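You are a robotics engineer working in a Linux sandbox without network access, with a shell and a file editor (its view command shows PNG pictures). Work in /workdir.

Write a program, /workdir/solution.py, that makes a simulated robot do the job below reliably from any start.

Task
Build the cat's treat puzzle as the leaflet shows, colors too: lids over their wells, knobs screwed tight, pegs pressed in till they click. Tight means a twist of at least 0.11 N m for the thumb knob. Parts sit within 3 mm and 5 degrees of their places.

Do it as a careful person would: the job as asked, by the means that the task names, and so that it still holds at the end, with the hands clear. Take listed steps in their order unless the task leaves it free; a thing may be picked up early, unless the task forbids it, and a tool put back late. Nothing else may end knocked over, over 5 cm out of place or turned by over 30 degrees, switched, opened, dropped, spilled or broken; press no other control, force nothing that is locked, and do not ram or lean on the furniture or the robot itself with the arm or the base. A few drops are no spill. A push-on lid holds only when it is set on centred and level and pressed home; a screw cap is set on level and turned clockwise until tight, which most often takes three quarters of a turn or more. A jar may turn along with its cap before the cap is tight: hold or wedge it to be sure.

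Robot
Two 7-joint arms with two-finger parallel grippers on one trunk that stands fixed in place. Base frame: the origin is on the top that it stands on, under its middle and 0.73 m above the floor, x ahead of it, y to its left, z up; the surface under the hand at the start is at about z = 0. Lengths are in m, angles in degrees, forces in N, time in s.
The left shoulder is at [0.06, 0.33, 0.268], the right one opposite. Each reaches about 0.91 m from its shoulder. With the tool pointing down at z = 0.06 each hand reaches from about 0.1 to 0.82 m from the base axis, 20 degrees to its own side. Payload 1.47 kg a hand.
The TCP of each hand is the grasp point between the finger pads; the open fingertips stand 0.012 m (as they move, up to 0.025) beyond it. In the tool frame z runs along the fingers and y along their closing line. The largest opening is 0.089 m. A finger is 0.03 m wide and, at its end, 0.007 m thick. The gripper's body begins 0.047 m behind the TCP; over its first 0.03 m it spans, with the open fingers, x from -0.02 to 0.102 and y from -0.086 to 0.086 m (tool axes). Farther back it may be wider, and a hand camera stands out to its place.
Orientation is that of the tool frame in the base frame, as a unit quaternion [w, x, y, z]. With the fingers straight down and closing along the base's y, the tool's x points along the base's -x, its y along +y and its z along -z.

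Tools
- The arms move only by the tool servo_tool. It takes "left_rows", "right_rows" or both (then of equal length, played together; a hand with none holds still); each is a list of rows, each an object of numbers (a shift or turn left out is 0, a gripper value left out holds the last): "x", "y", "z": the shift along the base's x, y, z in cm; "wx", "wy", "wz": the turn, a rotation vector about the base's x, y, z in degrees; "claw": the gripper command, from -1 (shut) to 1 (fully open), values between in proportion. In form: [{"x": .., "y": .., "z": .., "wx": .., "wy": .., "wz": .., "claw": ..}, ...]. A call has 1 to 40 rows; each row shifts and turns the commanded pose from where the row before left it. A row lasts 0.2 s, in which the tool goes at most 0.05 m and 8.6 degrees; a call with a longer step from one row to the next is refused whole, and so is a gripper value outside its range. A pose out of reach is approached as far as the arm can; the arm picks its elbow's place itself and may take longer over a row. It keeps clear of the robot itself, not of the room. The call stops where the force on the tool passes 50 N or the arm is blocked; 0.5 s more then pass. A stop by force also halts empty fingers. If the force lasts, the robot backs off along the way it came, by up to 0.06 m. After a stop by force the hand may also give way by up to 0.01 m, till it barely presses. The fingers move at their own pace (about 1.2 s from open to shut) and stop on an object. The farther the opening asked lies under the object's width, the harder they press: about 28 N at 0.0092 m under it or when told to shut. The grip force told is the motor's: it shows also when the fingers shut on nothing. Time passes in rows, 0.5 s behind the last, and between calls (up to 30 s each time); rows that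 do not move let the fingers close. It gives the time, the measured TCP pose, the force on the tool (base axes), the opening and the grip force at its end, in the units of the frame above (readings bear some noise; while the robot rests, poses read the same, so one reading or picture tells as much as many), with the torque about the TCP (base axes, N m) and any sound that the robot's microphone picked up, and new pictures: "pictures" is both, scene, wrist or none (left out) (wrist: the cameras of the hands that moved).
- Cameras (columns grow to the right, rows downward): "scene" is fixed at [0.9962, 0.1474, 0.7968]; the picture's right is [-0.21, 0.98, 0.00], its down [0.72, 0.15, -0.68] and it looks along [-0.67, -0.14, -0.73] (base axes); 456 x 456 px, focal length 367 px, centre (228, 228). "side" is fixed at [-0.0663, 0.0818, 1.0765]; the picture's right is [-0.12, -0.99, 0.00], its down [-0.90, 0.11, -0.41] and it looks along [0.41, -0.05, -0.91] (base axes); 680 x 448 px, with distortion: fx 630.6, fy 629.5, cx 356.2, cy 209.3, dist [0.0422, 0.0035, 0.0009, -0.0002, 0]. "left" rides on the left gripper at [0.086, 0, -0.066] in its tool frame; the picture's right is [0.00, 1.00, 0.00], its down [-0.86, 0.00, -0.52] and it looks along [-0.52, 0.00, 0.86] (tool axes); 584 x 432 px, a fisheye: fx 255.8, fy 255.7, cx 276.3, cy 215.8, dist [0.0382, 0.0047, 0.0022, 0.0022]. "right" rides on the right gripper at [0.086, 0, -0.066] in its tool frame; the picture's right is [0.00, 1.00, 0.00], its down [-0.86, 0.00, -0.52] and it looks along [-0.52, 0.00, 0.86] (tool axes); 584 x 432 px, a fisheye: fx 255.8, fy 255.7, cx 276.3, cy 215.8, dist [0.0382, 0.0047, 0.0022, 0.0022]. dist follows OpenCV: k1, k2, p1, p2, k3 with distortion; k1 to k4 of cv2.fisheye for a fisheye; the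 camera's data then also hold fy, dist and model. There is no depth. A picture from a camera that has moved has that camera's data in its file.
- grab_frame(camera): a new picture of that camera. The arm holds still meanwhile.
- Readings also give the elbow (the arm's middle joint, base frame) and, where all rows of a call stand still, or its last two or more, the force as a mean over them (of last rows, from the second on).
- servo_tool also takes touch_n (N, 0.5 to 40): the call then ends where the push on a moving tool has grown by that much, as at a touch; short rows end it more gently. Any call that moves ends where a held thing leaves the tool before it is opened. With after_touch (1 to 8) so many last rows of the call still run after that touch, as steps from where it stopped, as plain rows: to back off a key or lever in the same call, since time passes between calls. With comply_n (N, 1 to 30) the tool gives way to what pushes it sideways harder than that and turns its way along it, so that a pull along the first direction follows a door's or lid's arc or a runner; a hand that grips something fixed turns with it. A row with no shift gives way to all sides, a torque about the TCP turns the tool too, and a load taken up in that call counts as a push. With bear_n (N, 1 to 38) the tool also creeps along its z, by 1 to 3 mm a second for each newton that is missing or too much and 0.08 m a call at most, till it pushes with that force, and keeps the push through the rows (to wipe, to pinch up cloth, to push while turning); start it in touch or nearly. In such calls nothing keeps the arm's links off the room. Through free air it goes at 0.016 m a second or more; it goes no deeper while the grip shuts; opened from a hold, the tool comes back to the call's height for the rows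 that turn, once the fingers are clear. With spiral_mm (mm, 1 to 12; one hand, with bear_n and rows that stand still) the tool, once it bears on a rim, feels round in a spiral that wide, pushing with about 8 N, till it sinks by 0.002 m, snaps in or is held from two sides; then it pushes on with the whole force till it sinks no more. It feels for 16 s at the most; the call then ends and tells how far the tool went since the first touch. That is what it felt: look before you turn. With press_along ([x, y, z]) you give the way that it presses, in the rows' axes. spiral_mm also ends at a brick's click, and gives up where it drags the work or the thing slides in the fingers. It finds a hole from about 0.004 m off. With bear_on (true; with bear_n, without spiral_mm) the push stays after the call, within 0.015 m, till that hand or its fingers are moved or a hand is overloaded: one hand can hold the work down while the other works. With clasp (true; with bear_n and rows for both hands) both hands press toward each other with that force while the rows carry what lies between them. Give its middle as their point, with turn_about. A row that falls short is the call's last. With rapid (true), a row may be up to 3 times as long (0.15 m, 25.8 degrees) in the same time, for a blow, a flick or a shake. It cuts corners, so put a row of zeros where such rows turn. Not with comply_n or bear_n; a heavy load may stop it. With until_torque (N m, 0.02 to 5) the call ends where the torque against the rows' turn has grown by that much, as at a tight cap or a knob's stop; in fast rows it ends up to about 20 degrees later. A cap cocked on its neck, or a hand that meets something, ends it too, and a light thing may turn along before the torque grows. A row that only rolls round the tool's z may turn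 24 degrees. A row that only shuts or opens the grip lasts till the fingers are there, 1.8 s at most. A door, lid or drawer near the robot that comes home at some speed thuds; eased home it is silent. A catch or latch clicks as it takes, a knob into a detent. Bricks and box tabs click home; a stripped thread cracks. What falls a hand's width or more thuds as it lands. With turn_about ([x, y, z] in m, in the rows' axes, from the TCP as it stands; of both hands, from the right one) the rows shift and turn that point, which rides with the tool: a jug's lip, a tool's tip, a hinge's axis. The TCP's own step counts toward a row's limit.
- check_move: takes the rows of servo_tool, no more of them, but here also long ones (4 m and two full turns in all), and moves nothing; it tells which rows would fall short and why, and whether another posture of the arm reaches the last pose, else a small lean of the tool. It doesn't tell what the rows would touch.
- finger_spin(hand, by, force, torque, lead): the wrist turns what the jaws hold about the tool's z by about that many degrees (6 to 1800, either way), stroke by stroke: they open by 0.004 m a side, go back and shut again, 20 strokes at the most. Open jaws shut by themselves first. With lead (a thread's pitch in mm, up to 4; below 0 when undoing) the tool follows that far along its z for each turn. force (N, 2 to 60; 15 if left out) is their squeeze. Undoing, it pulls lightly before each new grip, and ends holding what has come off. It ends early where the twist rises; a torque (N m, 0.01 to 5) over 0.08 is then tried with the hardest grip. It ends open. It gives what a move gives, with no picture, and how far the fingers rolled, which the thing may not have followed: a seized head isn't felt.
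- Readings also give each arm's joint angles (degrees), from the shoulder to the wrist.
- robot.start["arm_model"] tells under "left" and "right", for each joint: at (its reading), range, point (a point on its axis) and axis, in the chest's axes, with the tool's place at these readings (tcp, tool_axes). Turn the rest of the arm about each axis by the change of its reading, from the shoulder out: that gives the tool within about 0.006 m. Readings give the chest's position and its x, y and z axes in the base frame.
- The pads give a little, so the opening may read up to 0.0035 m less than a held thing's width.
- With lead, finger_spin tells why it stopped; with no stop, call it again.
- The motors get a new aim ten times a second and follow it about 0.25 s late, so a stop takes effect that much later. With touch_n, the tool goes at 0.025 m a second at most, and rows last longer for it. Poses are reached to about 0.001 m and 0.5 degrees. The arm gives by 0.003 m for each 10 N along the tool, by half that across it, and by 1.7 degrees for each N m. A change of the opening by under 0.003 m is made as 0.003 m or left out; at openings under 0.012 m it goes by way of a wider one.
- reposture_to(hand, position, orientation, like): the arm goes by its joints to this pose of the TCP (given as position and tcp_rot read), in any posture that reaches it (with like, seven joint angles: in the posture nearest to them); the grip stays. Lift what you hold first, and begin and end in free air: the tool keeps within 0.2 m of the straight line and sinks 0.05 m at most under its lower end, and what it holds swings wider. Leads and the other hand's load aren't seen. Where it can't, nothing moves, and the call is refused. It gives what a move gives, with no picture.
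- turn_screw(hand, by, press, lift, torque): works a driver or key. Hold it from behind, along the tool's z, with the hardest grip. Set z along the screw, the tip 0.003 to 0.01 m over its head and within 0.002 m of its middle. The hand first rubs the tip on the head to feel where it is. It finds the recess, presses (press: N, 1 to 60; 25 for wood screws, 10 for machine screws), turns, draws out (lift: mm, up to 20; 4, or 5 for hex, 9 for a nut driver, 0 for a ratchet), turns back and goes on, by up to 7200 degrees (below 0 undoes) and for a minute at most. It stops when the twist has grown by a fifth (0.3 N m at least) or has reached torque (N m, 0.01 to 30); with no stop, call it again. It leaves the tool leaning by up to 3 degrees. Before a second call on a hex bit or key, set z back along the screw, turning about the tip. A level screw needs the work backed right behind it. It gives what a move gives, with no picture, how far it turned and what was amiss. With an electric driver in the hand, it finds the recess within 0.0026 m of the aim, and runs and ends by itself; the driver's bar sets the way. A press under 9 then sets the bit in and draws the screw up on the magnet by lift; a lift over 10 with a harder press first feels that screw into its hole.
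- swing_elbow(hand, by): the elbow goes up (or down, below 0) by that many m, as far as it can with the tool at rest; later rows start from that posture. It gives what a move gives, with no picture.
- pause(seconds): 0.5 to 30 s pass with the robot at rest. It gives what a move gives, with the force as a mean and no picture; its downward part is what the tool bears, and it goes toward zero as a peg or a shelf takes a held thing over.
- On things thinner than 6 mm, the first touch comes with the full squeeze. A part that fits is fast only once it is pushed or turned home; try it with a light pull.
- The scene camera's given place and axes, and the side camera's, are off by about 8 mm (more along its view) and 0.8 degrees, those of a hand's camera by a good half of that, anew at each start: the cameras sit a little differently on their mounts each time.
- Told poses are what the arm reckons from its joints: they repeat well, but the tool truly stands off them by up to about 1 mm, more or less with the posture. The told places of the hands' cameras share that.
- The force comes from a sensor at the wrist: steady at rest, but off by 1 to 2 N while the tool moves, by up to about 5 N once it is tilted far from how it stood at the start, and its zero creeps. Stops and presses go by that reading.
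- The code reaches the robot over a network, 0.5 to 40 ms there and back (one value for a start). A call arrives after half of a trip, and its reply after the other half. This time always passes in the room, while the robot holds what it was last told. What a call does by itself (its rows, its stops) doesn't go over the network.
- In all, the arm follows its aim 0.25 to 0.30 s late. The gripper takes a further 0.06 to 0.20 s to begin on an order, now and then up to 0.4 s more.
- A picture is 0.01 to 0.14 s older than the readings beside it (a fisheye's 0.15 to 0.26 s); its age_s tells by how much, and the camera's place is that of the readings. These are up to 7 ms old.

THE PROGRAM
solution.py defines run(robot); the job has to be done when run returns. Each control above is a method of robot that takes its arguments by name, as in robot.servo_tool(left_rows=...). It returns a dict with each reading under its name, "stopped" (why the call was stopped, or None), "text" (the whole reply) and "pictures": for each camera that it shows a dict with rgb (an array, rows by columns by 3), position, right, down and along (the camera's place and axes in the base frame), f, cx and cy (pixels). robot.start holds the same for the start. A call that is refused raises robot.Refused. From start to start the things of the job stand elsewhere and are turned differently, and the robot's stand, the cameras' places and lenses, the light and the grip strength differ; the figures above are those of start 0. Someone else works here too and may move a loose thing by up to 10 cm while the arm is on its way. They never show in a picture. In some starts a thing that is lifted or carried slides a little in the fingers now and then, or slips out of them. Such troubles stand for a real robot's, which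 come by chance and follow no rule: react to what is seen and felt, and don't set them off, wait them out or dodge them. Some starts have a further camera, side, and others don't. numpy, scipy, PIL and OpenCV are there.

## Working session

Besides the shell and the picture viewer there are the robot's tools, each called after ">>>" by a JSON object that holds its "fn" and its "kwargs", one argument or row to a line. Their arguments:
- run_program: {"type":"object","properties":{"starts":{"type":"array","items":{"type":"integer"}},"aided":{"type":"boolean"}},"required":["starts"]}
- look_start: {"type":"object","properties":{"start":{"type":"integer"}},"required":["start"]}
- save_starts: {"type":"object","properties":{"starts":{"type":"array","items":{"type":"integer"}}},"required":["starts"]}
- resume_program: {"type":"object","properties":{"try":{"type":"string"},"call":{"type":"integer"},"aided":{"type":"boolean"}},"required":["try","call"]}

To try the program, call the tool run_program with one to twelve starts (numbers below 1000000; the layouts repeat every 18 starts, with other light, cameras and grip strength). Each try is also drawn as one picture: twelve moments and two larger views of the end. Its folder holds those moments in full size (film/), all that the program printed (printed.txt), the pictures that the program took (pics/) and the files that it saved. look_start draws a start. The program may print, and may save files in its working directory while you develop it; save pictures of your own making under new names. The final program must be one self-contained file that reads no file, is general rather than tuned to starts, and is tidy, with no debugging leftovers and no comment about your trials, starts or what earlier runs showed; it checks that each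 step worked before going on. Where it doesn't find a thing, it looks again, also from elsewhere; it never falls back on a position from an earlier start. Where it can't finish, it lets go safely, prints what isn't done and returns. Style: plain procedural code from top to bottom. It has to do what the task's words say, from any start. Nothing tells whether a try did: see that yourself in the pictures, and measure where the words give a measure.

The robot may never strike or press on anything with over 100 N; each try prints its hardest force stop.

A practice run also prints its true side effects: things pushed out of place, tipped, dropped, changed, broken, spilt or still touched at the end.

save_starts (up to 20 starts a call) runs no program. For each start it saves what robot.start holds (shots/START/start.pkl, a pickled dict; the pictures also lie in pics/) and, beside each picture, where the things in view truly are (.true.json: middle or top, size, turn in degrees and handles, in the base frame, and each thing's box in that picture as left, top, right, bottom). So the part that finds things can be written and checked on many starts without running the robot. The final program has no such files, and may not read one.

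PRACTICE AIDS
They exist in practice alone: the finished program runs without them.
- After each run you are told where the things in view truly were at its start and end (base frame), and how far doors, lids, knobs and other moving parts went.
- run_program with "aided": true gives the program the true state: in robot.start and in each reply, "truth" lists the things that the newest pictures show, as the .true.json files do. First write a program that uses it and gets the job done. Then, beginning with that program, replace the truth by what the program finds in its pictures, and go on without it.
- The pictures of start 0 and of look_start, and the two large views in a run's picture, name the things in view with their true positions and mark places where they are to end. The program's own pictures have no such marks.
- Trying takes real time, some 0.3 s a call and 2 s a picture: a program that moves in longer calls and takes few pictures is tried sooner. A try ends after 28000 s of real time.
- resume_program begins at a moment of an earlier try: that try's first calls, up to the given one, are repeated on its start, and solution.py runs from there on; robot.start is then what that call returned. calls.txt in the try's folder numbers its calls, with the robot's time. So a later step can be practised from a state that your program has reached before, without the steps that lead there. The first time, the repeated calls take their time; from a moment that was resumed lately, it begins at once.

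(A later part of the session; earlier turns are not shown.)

```bash
cd /workdir; mkdir -p w; cat > w/a.py <<'E'
import json,glob,pickle
for s in range(18):
    T={}
    for f in sorted(glob.glob(f'shots/{s}/pics/*.true.json')):
        for t in json.load(open(f))['things']:
            T[(t['name'],tuple(t['centre']))]=t
    d=pickle.load(open(f'shots/{s}/start.pkl','rb'))
    print('=== start',s,list(d['pictures']),d['left_position'],d['right_position'],d['chest position'], d['left_tcp_rot'])
    for k in sorted(T):
        t=T[k];print('  ',t['name'],t['centre'],t['size'],t['yaw'],t['tilt'],t['foot_top_z'],{a:b for a,b in t.items() if a not in('name','centre','size','yaw','tilt','foot_top_z','box')} or '')
E
python3 w/a.py
```

```text
=== start 0 ['scene', 'right', 'left', 'side'] [0.447, 0.1213, 0.2777] [0.3662, -0.1389, 0.3066] [-0.0, 0.0001, 0.2678] [0.0, 0.0, 1.0, 0.0]
   forked post [0.475, 0.28, 0.059] [0.02, 0.02, 0.1] -90.0 0 [0.009, 0.109] 
   forked post [0.475, 0.35, 0.059] [0.02, 0.02, 0.1] -90.0 0 [0.009, 0.109] 
   puzzle base [0.365, 0.05, 0.033] [0.3, 0.2, 0.049] -90.0 0 [0.009, 0.058] 
   short peg [0.339, -0.218, 0.018] [0.018, 0.018, 0.05] 51.0 90 [0.009, 0.027] 
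   short peg [0.429, -0.347, 0.018] [0.018, 0.018, 0.05] -114.0 90 [0.008, 0.028] 
   swivel lid [0.361, -0.35, 0.015] [0.074, 0.041, 0.012] 167.0 0 [0.009, 0.021] 
   swivel lid [0.554, -0.324, 0.013] [0.074, 0.041, 0.012] 61.0 14 [-0.002, 0.028] 
   tall peg [0.377, -0.247, 0.018] [0.018, 0.018, 0.067] 86.0 90 [0.008, 0.028] 
   tall peg [0.491, -0.097, 0.018] [0.018, 0.018, 0.067] 125.0 90 [0.007, 0.029] 
   thumb knob [0.213, -0.246, 0.019] [0.028, 0.028, 0.02] 65.0 0 [0.009, 0.029] 
   thumb knob [0.22, -0.133, 0.019] [0.028, 0.028, 0.02] 33.0 0 [0.009, 0.029] 
   tipping drum [0.326, 0.447, 0.045] [0.106, 0.042, 0.072] -176.0 0 [0.009, 0.081] 
   treat cup [0.206, 0.095, 0.028] [0.042, 0.042, 0.038] -101.0 0 [0.009, 0.047] 
   treat cup [0.206, 0.254, 0.028] [0.042, 0.042, 0.038] 70.0 0 [0.009, 0.047] 
   treat cup [0.253, 0.356, 0.028] [0.042, 0.042, 0.038] 134.0 0 [0.009, 0.047] 
   treat puzzle leaflet [0.657, 0.05, 0.133] [0.42, 0.193, 0.265] -90.0 0 [0.0, 0.265] 
=== start 1 ['scene', 'right', 'left', 'side'] [0.3877, 0.0567, 0.3049] [0.3347, -0.203, 0.3448] [0.0002, -0.0002, 0.2678] [0.0, 0.0, 1.0, 0.001]
   forked post [0.425, 0.23, 0.059] [0.02, 0.02, 0.1] -90.0 0 [0.009, 0.109] 
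   forked post [0.425, 0.3, 0.059] [0.02, 0.02, 0.1] -90.0 0 [0.009, 0.109] 
   puzzle base [0.315, 0.0, 0.033] [0.3, 0.2, 0.049] -90.0 0 [0.009, 0.058] 
   short peg [0.283, -0.304, 0.018] [0.018, 0.018, 0.05] 155.0 90 [0.009, 0.027] 
   short peg [0.55, -0.325, 0.009] [0.018, 0.018, 0.05] -155.0 90 [-0.001, 0.019] 
   swivel lid [0.325, -0.229, 0.015] [0.074, 0.041, 0.012] -90.0 0 [0.009, 0.021] 
   swivel lid [0.366, -0.413, 0.013] [0.074, 0.041, 0.012] -96.0 11 [0.0, 0.026] 
   tall peg [0.371, -0.33, 0.018] [0.018, 0.018, 0.067] 124.0 90 [0.009, 0.027] 
   tall peg [0.405, -0.177, 0.018] [0.018, 0.018, 0.067] 117.0 90 [0.009, 0.027] 
   thumb knob [0.22, -0.394, 0.019] [0.028, 0.028, 0.02] 23.0 0 [0.009, 0.029] 
   thumb knob [0.263, -0.24, 0.019] [0.028, 0.028, 0.02] -49.0 0 [0.009, 0.029] 
   tipping drum [0.346, 0.368, 0.045] [0.106, 0.042, 0.072] -21.0 0 [0.009, 0.081] 
   treat cup [0.142, 0.159, 0.028] [0.042, 0.042, 0.038] 174.0 0 [0.009, 0.047] 
   treat cup [0.171, 0.082, 0.028] [0.042, 0.042, 0.038] -59.0 0 [0.009, 0.047] 
   treat cup [0.198, 0.327, 0.028] [0.042, 0.042, 0.038] 10.0 0 [0.009, 0.047] 
   treat puzzle leaflet [0.607, 0.0, 0.133] [0.42, 0.193, 0.265] -90.0 0 [0.0, 0.265] 
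=== start 2 ['scene', 'right', 'left', 'side'] [0.3753, 0.1115, 0.3523] [0.4044, -0.2255, 0.2798] [-0.0, -0.0, 0.268] [0.0, 0.0, 1.0, 0.0]
   blue project board [0.36, 0.05, 0.013] [0.8, 0.37, 0.025] -90.0 0 [0.0, 0.025] 
   forked post [0.475, 0.28, 0.059] [0.02, 0.02, 0.1] -90.0 0 [0.009, 0.109] 
   forked post [0.475, 0.35, 0.059] [0.02, 0.02, 0.1] -90.0 0 [0.009, 0.109] 
   puzzle base [0.365, 0.05, 0.033] [0.3, 0.2, 0.049] -90.0 0 [0.009, 0.058] 
   short peg [0.36, -0.278, 0.018] [0.018, 0.018, 0.05] 142.0 90 [0.009, 0.027] 
   short peg [0.517, -0.221, 0.018] [0.018, 0.018, 0.05] 133.0 90 [0.009, 0.027] 
   swivel lid [0.374, -0.351, 0.015] [0.074, 0.041, 0.012] 136.0 0 [0.009, 0.021] 
   swivel lid [0.5, -0.358, 0.012] [0.074, 0.041, 0.012] 172.0 22 [-0.003, 0.028] 
   tall peg [0.495, -0.003, 0.018] [0.018, 0.018, 0.067] 155.0 90 [0.009, 0.027] 
   tall peg [0.526, -0.283, 0.018] [0.018, 0.018, 0.067] -178.0 90 [0.009, 0.027] 
   thumb knob [0.195, -0.035, 0.019] [0.028, 0.028, 0.02] 93.0 0 [0.009, 0.029] 
   thumb knob [0.237, -0.294, 0.019] [0.028, 0.028, 0.02] -18.0 0 [0.009, 0.029] 
   tipping drum [0.439, 0.426, 0.045] [0.106, 0.042, 0.072] 179.0 0 [0.009, 0.081] 
   treat cup [0.218, 0.162, 0.028] [0.042, 0.042, 0.038] -143.0 0 [0.009, 0.047] 
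   treat cup [0.227, 0.038, 0.028] [0.042, 0.042, 0.038] 95.0 0 [0.009, 0.047] 
   treat cup [0.29, 0.334, 0.028] [0.042, 0.042, 0.038] -114.0 0 [0.009, 0.047] 
=== start 3 ['scene', 'right', 'left', 'side'] [0.3733, 0.1186, 0.3373] [0.4024, -0.2282, 0.2808] [0.0001, -0.0, 0.268] [0.001, 0.0, 1.0, 0.001]
   blue project board [0.36, 0.05, 0.013] [0.8, 0.37, 0.025] -90.0 0 [0.0, 0.025] 
   forked post [0.475, 0.28, 0.059] [0.02, 0.02, 0.1] -90.0 0 [0.009, 0.109] 
   forked post [0.475, 0.35, 0.059] [0.02, 0.02, 0.1] -90.0 0 [0.009, 0.109] 
   puzzle base [0.365, 0.05, 0.033] [0.3, 0.2, 0.049] -90.0 0 [0.009, 0.058] 
   short peg [0.537, -0.229, 0.018] [0.018, 0.018, 0.05] 90.0 90 [0.008, 0.028] 
   short peg [0.559, -0.325, 0.009] [0.018, 0.018, 0.05] 103.0 90 [0.0, 0.018] 
   swivel lid [0.395, -0.2, 0.015] [0.074, 0.041, 0.012] 45.0 0 [0.009, 0.021] 
   swivel lid [0.397, -0.343, 0.015] [0.074, 0.041, 0.012] 60.0 0 [0.009, 0.021] 
   tall peg [0.483, -0.346, 0.018] [0.018, 0.018, 0.067] -103.0 90 [0.008, 0.028] 
   tall peg [0.496, -0.046, 0.018] [0.018, 0.018, 0.067] -145.0 90 [0.008, 0.028] 
   thumb knob [0.197, -0.218, 0.019] [0.028, 0.028, 0.02] -45.0 0 [0.009, 0.029] 
   thumb knob [0.321, -0.316, 0.019] [0.028, 0.028, 0.02] 148.0 0 [0.009, 0.029] 
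   tipping drum [0.506, 0.429, 0.045] [0.106, 0.042, 0.072] 128.0 0 [0.009, 0.081] 
   treat cup [0.209, 0.199, 0.028] [0.042, 0.042, 0.038] -17.0 0 [0.009, 0.047] 
   treat cup [0.212, 0.075, 0.028] [0.042, 0.042, 0.038] -155.0 0 [0.009, 0.047] 
   treat cup [0.236, 0.43, 0.028] [0.042, 0.042, 0.038] 69.0 0 [0.009, 0.047] 
=== start 4 ['scene', 'right', 'left', 'side'] [0.4403, 0.1419, 0.2778] [0.439, -0.226, 0.2641] [-0.0, -0.0001, 0.268] [-0.001, 0.001, 1.0, 0.0]
   blue project board [0.36, 0.05, 0.013] [0.8, 0.37, 0.025] -90.0 0 [0.0, 0.025] 
   forked post [0.475, 0.28, 0.059] [0.02, 0.02, 0.1] -90.0 0 [0.009, 0.109] 
   forked post [0.475, 0.35, 0.059] [0.02, 0.02, 0.1] -90.0 0 [0.009, 0.109] 
   puzzle base [0.365, 0.05, 0.033] [0.3, 0.2, 0.049] -90.0 0 [0.009, 0.058] 
   short peg [0.434, -0.341, 0.018] [0.018, 0.018, 0.05] -30.0 90 [0.008, 0.028] 
   short peg [0.528, -0.244, 0.018] [0.018, 0.018, 0.05] 165.0 90 [0.008, 0.028] 
   swivel lid [0.395, -0.268, 0.015] [0.074, 0.041, 0.012] -54.0 0 [0.009, 0.021] 
   swivel lid [0.538, -0.354, 0.014] [0.074, 0.041, 0.012] -132.0 15 [-0.002, 0.031] 
   tall peg [0.522, -0.047, 0.018] [0.018, 0.018, 0.067] 171.0 90 [0.008, 0.028] 
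   tall peg [0.528, -0.205, 0.018] [0.018, 0.018, 0.067] -71.0 90 [0.008, 0.028] 
   thumb knob [0.194, -0.233, 0.019] [0.028, 0.028, 0.02] 176.0 0 [0.009, 0.029] 
   thumb knob [0.241, -0.322, 0.019] [0.028, 0.028, 0.02] 135.0 0 [0.009, 0.029] 
   tipping drum [0.332, 0.377, 0.045] [0.106, 0.042, 0.072] -173.0 0 [0.009, 0.081] 
   treat cup [0.203, 0.364, 0.028] [0.042, 0.042, 0.038] -168.0 0 [0.009, 0.047] 
   treat cup [0.218, 0.125, 0.028] [0.042, 0.042, 0.038] -99.0 0 [0.009, 0.047] 
   treat cup [0.297, 0.293, 0.028] [0.042, 0.042, 0.038] 47.0 0 [0.009, 0.047] 
=== start 5 ['scene', 'right', 'left', 'side'] [0.3703, 0.1272, 0.3359] [0.4054, -0.2238, 0.287] [0.0, -0.0, 0.2681] [0.0, 0.0, 1.0, 0.0]
   blue project board [0.36, 0.05, 0.013] [0.8, 0.37, 0.025] -90.0 0 [0.0, 0.025] 
   forked post [0.475, 0.28, 0.059] [0.02, 0.02, 0.1] -90.0 0 [0.009, 0.109] 
   forked post [0.475, 0.35, 0.059] [0.02, 0.02, 0.1] -90.0 0 [0.009, 0.109] 
   puzzle base [0.365, 0.05, 0.033] [0.3, 0.2, 0.049] -90.0 0 [0.009, 0.058] 
   short peg [0.374, -0.395, 0.009] [0.018, 0.018, 0.05] 143.0 90 [-0.004, 0.022] 
   short peg [0.534, -0.288, 0.018] [0.018, 0.018, 0.05] -177.0 90 [0.008, 0.028] 
   swivel lid [0.375, -0.179, 0.015] [0.074, 0.041, 0.012] -90.0 0 [0.009, 0.021] 
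   swivel lid [0.432, -0.288, 0.015] [0.074, 0.041, 0.012] 82.0 0 [0.009, 0.021] 
   tall peg [0.409, -0.366, 0.009] [0.018, 0.018, 0.067] -105.0 90 [-0.003, 0.021] 
   tall peg [0.524, -0.147, 0.018] [0.018, 0.018, 0.067] 166.0 90 [0.007, 0.029] 
   thumb knob [0.218, -0.16, 0.019] [0.028, 0.028, 0.02] 169.0 0 [0.009, 0.029] 
   thumb knob [0.26, -0.332, 0.019] [0.028, 0.028, 0.02] 80.0 0 [0.009, 0.029] 
   tipping drum [0.368, 0.413, 0.045] [0.106, 0.042, 0.072] -127.0 0 [0.009, 0.081] 
   treat cup [0.195, 0.359, 0.028] [0.042, 0.042, 0.038] -48.0 0 [0.009, 0.047] 
   treat cup [0.204, 0.153, 0.028] [0.042, 0.042, 0.038] -144.0 0 [0.009, 0.047] 
   treat cup [0.293, 0.302, 0.028] [0.042, 0.042, 0.038] 165.0 0 [0.009, 0.047] 
=== start 6 ['scene', 'right', 'left', 'side'] [0.4369, 0.1522, 0.3] [0.3938, -0.2443, 0.2861] [-0.0, 0.0001, 0.268] [0.0, 0.001, 1.0, 0.0]
   forked post [0.475, 0.28, 0.059] [0.02, 0.02, 0.1] -90.0 0 [0.009, 0.109] 
   forked post [0.475, 0.35, 0.059] [0.02, 0.02, 0.1] -90.0 0 [0.009, 0.109] 
   puzzle base [0.365, 0.05, 0.033] [0.3, 0.2, 0.049] -90.0 0 [0.009, 0.058] 
   short peg [0.441, -0.285, 0.018] [0.018, 0.018, 0.05] 98.0 90 [0.009, 0.027] 
   short peg [0.523, -0.304, 0.018] [0.018, 0.018, 0.05] -179.0 90 [0.009, 0.027] 
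   swivel lid [0.34, -0.325, 0.015] [0.074, 0.041, 0.012] -157.0 0 [0.009, 0.021] 
   swivel lid [0.375, -0.179, 0.015] [0.074, 0.041, 0.012] -90.0 0 [0.009, 0.021] 
   tall peg [0.517, 0.028, 0.018] [0.018, 0.018, 0.067] 128.0 90 [0.009, 0.027] 
   tall peg [0.588, -0.348, 0.009] [0.018, 0.018, 0.067] 174.0 90 [-0.004, 0.022] 
   thumb knob [0.22, -0.292, 0.019] [0.028, 0.028, 0.02] -88.0 0 [0.009, 0.029] 
   thumb knob [0.232, -0.194, 0.019] [0.028, 0.028, 0.02] -15.0 0 [0.009, 0.029] 
   tipping drum [0.393, 0.32, 0.045] [0.106, 0.042, 0.072] -90.0 0 [0.009, 0.081] 
   treat cup [0.197, 0.316, 0.028] [0.042, 0.042, 0.038] 135.0 0 [0.009, 0.047] 
   treat cup [0.218, 0.038, 0.028] [0.042, 0.042, 0.038] 48.0 0 [0.009, 0.047] 
   treat cup [0.285, 0.386, 0.028] [0.042, 0.042, 0.038] 70.0 0 [0.009, 0.047] 
   treat puzzle leaflet [0.657, 0.05, 0.133] [0.42, 0.193, 0.265] -90.0 0 [0.0, 0.265] 
=== start 7 ['scene', 'right', 'left', 'side'] [0.4184, 0.1974, 0.279] [0.4168, -0.2018, 0.2581] [-0.0, 0.0, 0.2679] [0.0, 0.0, 1.0, 0.0]
   blue project board [0.36, 0.05, 0.013] [0.8, 0.37, 0.025] -90.0 0 [0.0, 0.025] 
   forked post [0.475, 0.28, 0.059] [0.02, 0.02, 0.1] -90.0 0 [0.009, 0.109] 
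   forked post [0.475, 0.35, 0.059] [0.02, 0.02, 0.1] -90.0 0 [0.009, 0.109] 
   puzzle base [0.365, 0.05, 0.033] [0.3, 0.2, 0.049] -90.0 0 [0.009, 0.058] 
   short peg [0.432, -0.195, 0.018] [0.018, 0.018, 0.05] 166.0 90 [0.008, 0.028] 
   short peg [0.511, -0.297, 0.018] [0.018, 0.018, 0.05] 166.0 90 [0.008, 0.028] 
   swivel lid [0.34, -0.342, 0.015] [0.074, 0.041, 0.012] 63.0 0 [0.009, 0.021] 
   swivel lid [0.556, -0.229, 0.013] [0.074, 0.041, 0.012] 137.0 13 [-0.002, 0.028] 
   tall peg [0.435, -0.256, 0.018] [0.018, 0.018, 0.067] -164.0 90 [0.007, 0.029] 
   tall peg [0.509, -0.16, 0.018] [0.018, 0.018, 0.067] -171.0 90 [0.007, 0.029] 
   thumb knob [0.256, -0.247, 0.019] [0.028, 0.028, 0.02] -56.0 0 [0.009, 0.029] 
   thumb knob [0.314, -0.207, 0.019] [0.028, 0.028, 0.02] 116.0 0 [0.009, 0.029] 
   tipping drum [0.505, 0.435, 0.045] [0.106, 0.042, 0.072] -84.0 0 [0.009, 0.081] 
   treat cup [0.186, 0.421, 0.028] [0.042, 0.042, 0.038] -61.0 0 [0.009, 0.047] 
   treat cup [0.202, 0.197, 0.028] [0.042, 0.042, 0.038] -127.0 0 [0.009, 0.047] 
   treat cup [0.233, 0.282, 0.028] [0.042, 0.042, 0.038] -48.0 0 [0.009, 0.047] 
=== start 8 ['scene', 'right', 'left', 'side'] [0.3604, 0.1528, 0.3358] [0.3532, -0.1684, 0.3622] [0.0, 0.0001, 0.2682] [0.001, 0.001, 1.0, -0.001]
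   blue project board [0.36, 0.05, 0.013] [0.8, 0.37, 0.025] -90.0 0 [0.0, 0.025] 
   forked post [0.475, 0.28, 0.059] [0.02, 0.02, 0.1] -90.0 0 [0.009, 0.109] 
   forked post [0.475, 0.35, 0.059] [0.02, 0.02, 0.1] -90.0 0 [0.009, 0.109] 
   puzzle base [0.365, 0.05, 0.033] [0.3, 0.2, 0.049] -90.0 0 [0.009, 0.058] 
   short peg [0.347, -0.368, 0.013] [0.018, 0.018, 0.05] -132.0 72 [-0.005, 0.031] 
   short peg [0.435, -0.212, 0.018] [0.018, 0.018, 0.05] 167.0 90 [0.008, 0.028] 
   swivel lid [0.387, -0.289, 0.015] [0.074, 0.041, 0.012] 161.0 0 [0.009, 0.021] 
   swivel lid [0.552, -0.194, 0.014] [0.074, 0.041, 0.012] -1.0 12 [0.0, 0.027] 
   tall peg [0.415, -0.139, 0.018] [0.018, 0.018, 0.067] 91.0 90 [0.007, 0.029] 
   tall peg [0.555, -0.229, 0.015] [0.018, 0.018, 0.067] 52.0 104 [-0.004, 0.034] 
   thumb knob [0.196, -0.055, 0.019] [0.028, 0.028, 0.02] -68.0 0 [0.009, 0.029] 
   thumb knob [0.306, -0.321, 0.019] [0.028, 0.028, 0.02] -76.0 0 [0.009, 0.029] 
   tipping drum [0.386, 0.331, 0.045] [0.106, 0.042, 0.072] -70.0 0 [0.009, 0.081] 
   treat cup [0.207, 0.416, 0.028] [0.042, 0.042, 0.038] -112.0 0 [0.009, 0.047] 
   treat cup [0.26, 0.246, 0.028] [0.042, 0.042, 0.038] 83.0 0 [0.009, 0.047] 
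   treat cup [0.301, 0.316, 0.028] [0.042, 0.042, 0.038] -11.0 0 [0.009, 0.047] 
=== start 9 ['scene', 'right', 'left', 'side'] [0.3539, 0.1674, 0.3517] [0.3815, -0.0875, 0.3173] [0.0002, 0.0, 0.2682] [0.0, 0.001, 1.0, 0.0]
   blue project board [0.36, 0.05, 0.013] [0.8, 0.37, 0.025] -90.0 0 [0.0, 0.025] 
   forked post [0.475, 0.28, 0.059] [0.02, 0.02, 0.1] -90.0 0 [0.009, 0.109] 
   forked post [0.475, 0.35, 0.059] [0.02, 0.02, 0.1] -90.0 0 [0.009, 0.109] 
   puzzle base [0.365, 0.05, 0.033] [0.3, 0.2, 0.049] -90.0 0 [0.009, 0.058] 
   short peg [0.433, -0.325, 0.018] [0.018, 0.018, 0.05] 75.0 90 [0.008, 0.028] 
   short peg [0.535, -0.072, 0.018] [0.018, 0.018, 0.05] 176.0 90 [0.008, 0.028] 
   swivel lid [0.375, -0.179, 0.015] [0.074, 0.041, 0.012] -90.0 0 [0.009, 0.021] 
   swivel lid [0.538, -0.356, 0.014] [0.074, 0.041, 0.012] -109.0 13 [-0.001, 0.029] 
   tall peg [0.437, -0.275, 0.018] [0.018, 0.018, 0.067] 164.0 90 [0.008, 0.028] 
   tall peg [0.501, 0.001, 0.018] [0.018, 0.018, 0.067] -153.0 90 [0.008, 0.028] 
   thumb knob [0.22, -0.199, 0.019] [0.028, 0.028, 0.02] -118.0 0 [0.009, 0.029] 
   thumb knob [0.252, -0.26, 0.019] [0.028, 0.028, 0.02] -81.0 0 [0.009, 0.029] 
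   tipping drum [0.452, 0.429, 0.045] [0.106, 0.042, 0.072] -53.0 0 [0.009, 0.081] 
   treat cup [0.218, 0.355, 0.028] [0.042, 0.042, 0.038] 47.0 0 [0.009, 0.047] 
   treat cup [0.224, 0.285, 0.028] [0.042, 0.042, 0.038] 159.0 0 [0.009, 0.047] 
   treat cup [0.314, 0.425, 0.028] [0.042, 0.042, 0.038] 144.0 0 [0.009, 0.047] 
=== start 10 ['scene', 'right', 'left', 'side'] [0.3802, 0.094, 0.3301] [0.3723, -0.2742, 0.344] [-0.0001, 0.0001, 0.2679] [0.0, 0.001, 1.0, 0.0]
   forked post [0.425, 0.23, 0.059] [0.02, 0.02, 0.1] -90.0 0 [0.009, 0.109] 
   forked post [0.425, 0.3, 0.059] [0.02, 0.02, 0.1] -90.0 0 [0.009, 0.109] 
   puzzle base [0.315, 0.0, 0.033] [0.3, 0.2, 0.049] -90.0 0 [0.009, 0.058] 
   short peg [0.486, -0.253, 0.018] [0.018, 0.018, 0.05] 129.0 90 [0.008, 0.028] 
   short peg [0.521, -0.336, 0.009] [0.018, 0.018, 0.05] 14.0 90 [-0.004, 0.022] 
   swivel lid [0.315, -0.242, 0.015] [0.074, 0.041, 0.012] 162.0 0 [0.009, 0.021] 
   swivel lid [0.357, -0.325, 0.015] [0.074, 0.041, 0.012] 41.0 0 [0.009, 0.021] 
   tall peg [0.473, 0.078, 0.018] [0.018, 0.018, 0.067] 47.0 90 [0.009, 0.027] 
   tall peg [0.517, -0.464, 0.009] [0.018, 0.018, 0.067] -72.0 90 [-0.004, 0.022] 
   thumb knob [0.179, -0.199, 0.019] [0.028, 0.028, 0.02] -164.0 0 [0.009, 0.029] 
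   thumb knob [0.235, -0.335, 0.019] [0.028, 0.028, 0.02] 149.0 0 [0.009, 0.029] 
   tipping drum [0.347, 0.301, 0.045] [0.106, 0.042, 0.072] -90.0 0 [0.009, 0.081] 
   treat cup [0.15, 0.071, 0.028] [0.042, 0.042, 0.038] -23.0 0 [0.009, 0.047] 
   treat cup [0.189, 0.264, 0.028] [0.042, 0.042, 0.038] 174.0 0 [0.009, 0.047] 
   treat cup [0.236, 0.399, 0.028] [0.042, 0.042, 0.038] -20.0 0 [0.009, 0.047] 
   treat puzzle leaflet [0.607, 0.0, 0.133] [0.42, 0.193, 0.265] -90.0 0 [0.0, 0.265] 
=== start 11 ['scene', 'right', 'left', 'side'] [0.417, 0.2002, 0.3178] [0.4306, -0.1692, 0.2748] [-0.0001, -0.0001, 0.268] [0.0, 0.001, 1.0, 0.0]
   blue project board [0.36, 0.05, 0.013] [0.8, 0.37, 0.025] -90.0 0 [0.0, 0.025] 
   forked post [0.475, 0.28, 0.059] [0.02, 0.02, 0.1] -90.0 0 [0.009, 0.109] 
   forked post [0.475, 0.35, 0.059] [0.02, 0.02, 0.1] -90.0 0 [0.009, 0.109] 
   puzzle base [0.365, 0.05, 0.033] [0.3, 0.2, 0.049] -90.0 0 [0.009, 0.058] 
   short peg [0.481, -0.34, 0.018] [0.018, 0.018, 0.05] -106.0 90 [0.008, 0.028] 
   short peg [0.596, -0.248, 0.009] [0.018, 0.018, 0.05] 44.0 90 [-0.003, 0.021] 
   swivel lid [0.396, -0.314, 0.015] [0.074, 0.041, 0.012] 113.0 0 [0.009, 0.021] 
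   swivel lid [0.4, -0.197, 0.015] [0.074, 0.041, 0.012] 59.0 0 [0.009, 0.021] 
   tall peg [0.497, -0.077, 0.018] [0.018, 0.018, 0.067] 176.0 90 [0.009, 0.027] 
   tall peg [0.572, -0.177, 0.012] [0.018, 0.018, 0.067] 73.0 95 [-0.003, 0.026] 
   thumb knob [0.199, -0.21, 0.019] [0.028, 0.028, 0.02] -103.0 0 [0.009, 0.029] 
   thumb knob [0.282, -0.306, 0.019] [0.028, 0.028, 0.02] 25.0 0 [0.009, 0.029] 
   tipping drum [0.441, 0.432, 0.045] [0.106, 0.042, 0.072] -47.0 0 [0.009, 0.081] 
   treat cup [0.187, 0.291, 0.028] [0.042, 0.042, 0.038] 163.0 0 [0.009, 0.047] 
   treat cup [0.247, 0.4, 0.028] [0.042, 0.042, 0.038] -85.0 0 [0.009, 0.047] 
   treat cup [0.281, 0.288, 0.028] [0.042, 0.042, 0.038] 134.0 0 [0.009, 0.047] 
=== start 12 ['scene', 'right', 'left', 'side'] [0.4287, 0.1752, 0.2692] [0.4235, -0.1868, 0.306] [0.0001, 0.0001, 0.268] [0.0, 0.0, 1.0, 0.0]
   blue project board [0.36, 0.05, 0.013] [0.8, 0.37, 0.025] -90.0 0 [0.0, 0.025] 
   forked post [0.475, 0.28, 0.059] [0.02, 0.02, 0.1] -90.0 0 [0.009, 0.109] 
   forked post [0.475, 0.35, 0.059] [0.02, 0.02, 0.1] -90.0 0 [0.009, 0.109] 
   puzzle base [0.365, 0.05, 0.033] [0.3, 0.2, 0.049] -90.0 0 [0.009, 0.058] 
   short peg [0.386, -0.239, 0.018] [0.018, 0.018, 0.05] 142.0 90 [0.008, 0.028] 
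   short peg [0.417, -0.182, 0.018] [0.018, 0.018, 0.05] 88.0 90 [0.008, 0.028] 
   swivel lid [0.322, -0.221, 0.015] [0.074, 0.041, 0.012] 102.0 0 [0.009, 0.021] 
   swivel lid [0.358, -0.365, 0.012] [0.074, 0.041, 0.012] 40.0 12 [-0.002, 0.026] 
   tall peg [0.521, -0.142, 0.018] [0.018, 0.018, 0.067] 155.0 90 [0.008, 0.028] 
   tall peg [0.538, -0.274, 0.018] [0.018, 0.018, 0.067] 171.0 90 [0.008, 0.028] 
   thumb knob [0.251, -0.157, 0.019] [0.028, 0.028, 0.02] -132.0 0 [0.009, 0.029] 
   thumb knob [0.265, -0.298, 0.019] [0.028, 0.028, 0.02] 47.0 0 [0.009, 0.029] 
   tipping drum [0.522, 0.432, 0.045] [0.106, 0.042, 0.072] -84.0 0 [0.009, 0.081] 
   treat cup [0.187, 0.255, 0.028] [0.042, 0.042, 0.038] 114.0 0 [0.009, 0.047] 
   treat cup [0.211, 0.418, 0.028] [0.042, 0.042, 0.038] -89.0 0 [0.009, 0.047] 
   treat cup [0.311, 0.465, 0.025] [0.042, 0.042, 0.038] 177.0 13 [0.001, 0.049] 
=== start 13 ['scene', 'right', 'left', 'side'] [0.3754, 0.1117, 0.2965] [0.3907, -0.2468, 0.3381] [0.0001, 0.0001, 0.268] [0.0, 0.0, 1.0, 0.0]
   blue project board [0.36, 0.05, 0.013] [0.8, 0.37, 0.025] -90.0 0 [0.0, 0.025] 
   forked post [0.475, 0.28, 0.059] [0.02, 0.02, 0.1] -90.0 0 [0.009, 0.109] 
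   forked post [0.475, 0.35, 0.059] [0.02, 0.02, 0.1] -90.0 0 [0.009, 0.109] 
   puzzle base [0.365, 0.05, 0.033] [0.3, 0.2, 0.049] -90.0 0 [0.009, 0.058] 
   short peg [0.375, -0.362, 0.014] [0.018, 0.018, 0.05] -33.0 108 [-0.005, 0.034] 
   short peg [0.534, -0.344, 0.018] [0.018, 0.018, 0.05] -115.0 90 [0.008, 0.028] 
   swivel lid [0.341, -0.196, 0.015] [0.074, 0.041, 0.012] -84.0 0 [0.009, 0.021] 
   swivel lid [0.375, -0.289, 0.015] [0.074, 0.041, 0.012] -90.0 0 [0.009, 0.021] 
   tall peg [0.426, -0.366, 0.009] [0.018, 0.018, 0.067] 74.0 90 [-0.001, 0.019] 
   tall peg [0.486, 0.03, 0.018] [0.018, 0.018, 0.067] -161.0 90 [0.007, 0.029] 
   thumb knob [0.249, -0.213, 0.019] [0.028, 0.028, 0.02] 6.0 0 [0.009, 0.029] 
   thumb knob [0.26, -0.331, 0.019] [0.028, 0.028, 0.02] 142.0 0 [0.009, 0.029] 
   tipping drum [0.357, 0.429, 0.045] [0.106, 0.042, 0.072] 93.0 0 [0.009, 0.081] 
   treat cup [0.186, 0.244, 0.028] [0.042, 0.042, 0.038] 21.0 0 [0.009, 0.047] 
   treat cup [0.228, 0.074, 0.028] [0.042, 0.042, 0.038] 175.0 0 [0.009, 0.047] 
   treat cup [0.275, 0.327, 0.028] [0.042, 0.042, 0.038] 83.0 0 [0.009, 0.047] 
=== start 14 ['scene', 'right', 'left', 'side'] [0.3836, 0.0756, 0.319] [0.4005, -0.2324, 0.3145] [0.0001, -0.0002, 0.2682] [-0.001, 0.001, 1.0, -0.002]
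   blue project board [0.36, 0.05, 0.013] [0.8, 0.37, 0.025] -90.0 0 [0.0, 0.025] 
   forked post [0.475, 0.28, 0.059] [0.02, 0.02, 0.1] -90.0 0 [0.009, 0.109] 
   forked post [0.475, 0.35, 0.059] [0.02, 0.02, 0.1] -90.0 0 [0.009, 0.109] 
   puzzle base [0.365, 0.05, 0.033] [0.3, 0.2, 0.049] -90.0 0 [0.009, 0.058] 
   short peg [0.508, -0.285, 0.018] [0.018, 0.018, 0.05] 173.0 90 [0.008, 0.028] 
   short peg [0.538, -0.242, 0.018] [0.018, 0.018, 0.05] -148.0 90 [0.008, 0.028] 
   swivel lid [0.375, -0.179, 0.015] [0.074, 0.041, 0.012] -90.0 0 [0.009, 0.021] 
   swivel lid [0.389, -0.356, 0.013] [0.074, 0.041, 0.012] -2.0 21 [0.0, 0.027] 
   tall peg [0.428, -0.205, 0.018] [0.018, 0.018, 0.067] 161.0 90 [0.008, 0.028] 
   tall peg [0.509, -0.12, 0.018] [0.018, 0.018, 0.067] -107.0 90 [0.009, 0.028] 
   thumb knob [0.277, -0.304, 0.019] [0.028, 0.028, 0.02] -33.0 0 [0.009, 0.029] 
   thumb knob [0.308, -0.207, 0.019] [0.028, 0.028, 0.02] -57.0 0 [0.009, 0.029] 
   tipping drum [0.463, 0.449, 0.045] [0.106, 0.042, 0.072] -101.0 0 [0.009, 0.081] 
   treat cup [0.201, 0.033, 0.028] [0.042, 0.042, 0.038] 171.0 0 [0.009, 0.047] 
   treat cup [0.215, 0.208, 0.028] [0.042, 0.042, 0.038] 84.0 0 [0.009, 0.047] 
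   treat cup [0.306, 0.438, 0.028] [0.042, 0.042, 0.038] 16.0 0 [0.009, 0.047] 
=== start 15 ['scene', 'right', 'left', 'side'] [0.3705, 0.1268, 0.2996] [0.426, -0.181, 0.3013] [-0.0001, -0.0, 0.268] [0.0, 0.0, 1.0, 0.0]
   blue project board [0.36, 0.05, 0.013] [0.8, 0.37, 0.025] -90.0 0 [0.0, 0.025] 
   forked post [0.475, 0.28, 0.059] [0.02, 0.02, 0.1] -90.0 0 [0.009, 0.109] 
   forked post [0.475, 0.35, 0.059] [0.02, 0.02, 0.1] -90.0 0 [0.009, 0.109] 
   puzzle base [0.365, 0.05, 0.033] [0.3, 0.2, 0.049] -90.0 0 [0.009, 0.058] 
   short peg [0.318, -0.382, 0.009] [0.018, 0.018, 0.05] 74.0 90 [-0.004, 0.022] 
   short peg [0.511, -0.236, 0.018] [0.018, 0.018, 0.05] 171.0 90 [0.006, 0.03] 
   swivel lid [0.41, -0.198, 0.015] [0.074, 0.041, 0.012] 131.0 0 [0.009, 0.021] 
   swivel lid [0.537, -0.35, 0.015] [0.074, 0.041, 0.012] -55.0 16 [-0.002, 0.033] 
   tall peg [0.517, -0.122, 0.018] [0.018, 0.018, 0.067] 154.0 90 [0.009, 0.027] 
   tall peg [0.557, -0.254, 0.015] [0.018, 0.018, 0.067] -32.0 104 [-0.003, 0.033] 
   thumb knob [0.187, 0.134, 0.019] [0.028, 0.028, 0.02] -161.0 0 [0.009, 0.029] 
   thumb knob [0.236, -0.292, 0.019] [0.028, 0.028, 0.02] 47.0 0 [0.009, 0.029] 
   tipping drum [0.335, 0.335, 0.045] [0.106, 0.042, 0.072] 11.0 0 [0.009, 0.081] 
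   treat cup [0.193, 0.266, 0.028] [0.042, 0.042, 0.038] 94.0 0 [0.009, 0.047] 
   treat cup [0.215, 0.059, 0.028] [0.042, 0.042, 0.038] 130.0 0 [0.009, 0.047] 
   treat cup [0.228, -0.049, 0.028] [0.042, 0.042, 0.038] 100.0 0 [0.009, 0.047] 
=== start 16 ['scene', 'right', 'left', 'side'] [0.4222, 0.1889, 0.2662] [0.3571, -0.1592, 0.3196] [-0.0001, 0.0001, 0.2681] [0.0, 0.0, 1.0, 0.001]
   blue project board [0.36, 0.05, 0.013] [0.8, 0.37, 0.025] -90.0 0 [0.0, 0.025] 
   forked post [0.475, 0.28, 0.059] [0.02, 0.02, 0.1] -90.0 0 [0.009, 0.109] 
   forked post [0.475, 0.35, 0.059] [0.02, 0.02, 0.1] -90.0 0 [0.009, 0.109] 
   puzzle base [0.365, 0.05, 0.033] [0.3, 0.2, 0.049] -90.0 0 [0.009, 0.058] 
   short peg [0.33, -0.262, 0.018] [0.018, 0.018, 0.05] -155.0 90 [0.007, 0.029] 
   short peg [0.597, -0.365, 0.009] [0.018, 0.018, 0.05] -41.0 90 [-0.003, 0.021] 
   swivel lid [0.343, -0.177, 0.015] [0.074, 0.041, 0.012] -86.0 0 [0.009, 0.021] 
   swivel lid [0.402, -0.327, 0.015] [0.074, 0.041, 0.012] 23.0 0 [0.009, 0.021] 
   tall peg [0.515, -0.236, 0.018] [0.018, 0.018, 0.067] 172.0 90 [0.009, 0.027] 
   tall peg [0.522, -0.076, 0.018] [0.018, 0.018, 0.067] -179.0 90 [0.008, 0.028] 
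   thumb knob [0.195, -0.173, 0.019] [0.028, 0.028, 0.02] 95.0 0 [0.009, 0.029] 
   thumb knob [0.288, -0.28, 0.019] [0.028, 0.028, 0.02] -55.0 0 [0.009, 0.029] 
   tipping drum [0.399, 0.393, 0.045] [0.106, 0.042, 0.072] -98.0 0 [0.009, 0.081] 
   treat cup [0.187, 0.413, 0.028] [0.042, 0.042, 0.038] -171.0 0 [0.009, 0.047] 
   treat cup [0.209, 0.175, 0.028] [0.042, 0.042, 0.038] -11.0 0 [0.009, 0.047] 
   treat cup [0.241, 0.316, 0.028] [0.042, 0.042, 0.038] 126.0 0 [0.009, 0.047] 
=== start 17 ['scene', 'right', 'left', 'side'] [0.3624, 0.1468, 0.3188] [0.356, -0.1626, 0.3235] [0.0001, 0.0002, 0.2681] [-0.001, 0.001, 1.0, 0.0]
   blue project board [0.36, 0.0, 0.013] [0.8, 0.37, 0.025] -90.0 0 [0.0, 0.025] 
   forked post [0.475, 0.23, 0.059] [0.02, 0.02, 0.1] -90.0 0 [0.009, 0.109] 
   forked post [0.475, 0.3, 0.059] [0.02, 0.02, 0.1] -90.0 0 [0.009, 0.109] 
   puzzle base [0.365, 0.0, 0.033] [0.3, 0.2, 0.049] -90.0 0 [0.009, 0.058] 
   short peg [0.439, -0.278, 0.018] [0.018, 0.018, 0.05] 170.0 90 [0.009, 0.028] 
   short peg [0.53, -0.285, 0.018] [0.018, 0.018, 0.05] 107.0 90 [0.008, 0.028] 
   swivel lid [0.346, -0.228, 0.015] [0.074, 0.041, 0.012] -69.0 0 [0.009, 0.021] 
   swivel lid [0.418, -0.365, 0.015] [0.074, 0.041, 0.012] -154.0 0 [0.009, 0.021] 
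   tall peg [0.493, -0.009, 0.018] [0.018, 0.018, 0.067] -175.0 90 [0.008, 0.028] 
   tall peg [0.524, -0.382, 0.018] [0.018, 0.018, 0.067] 96.0 90 [0.008, 0.028] 
   thumb knob [0.191, -0.086, 0.019] [0.028, 0.028, 0.02] 36.0 0 [0.009, 0.029] 
   thumb knob [0.299, -0.372, 0.019] [0.028, 0.028, 0.02] 46.0 0 [0.009, 0.029] 
   tipping drum [0.327, 0.261, 0.045] [0.106, 0.042, 0.072] 141.0 0 [0.009, 0.081] 
   treat cup [0.201, 0.149, 0.028] [0.042, 0.042, 0.038] -33.0 0 [0.009, 0.047] 
   treat cup [0.212, 0.23, 0.028] [0.042, 0.042, 0.038] 18.0 0 [0.009, 0.047] 
   treat cup [0.229, 0.408, 0.026] [0.042, 0.042, 0.038] -113.0 18 [0.0, 0.053] 
```

```bash
cd /workdir; cat > w/b.py <<'E'
import cv2,numpy as np,pickle
for cam in ['side','right','left','scene']:
    ims=[]
    for s in range(18):
        d=pickle.load(open(f'shots/{s}/start.pkl','rb'))
        im=d['pictures'][cam]['rgb'][:,:,::-1].copy()
        cv2.putText(im,str(s),(5,25),0,1,(0,255,255),2)
        ims.append(im)
    for k in range(3):
        cv2.imwrite(f'w/m_{cam}_{k}.png',np.vstack([np.hstack(ims[k*6+i*3:k*6+i*3+3]) for i in range(2)]))
E
python3 w/b.py
```

```text
(no output)
```

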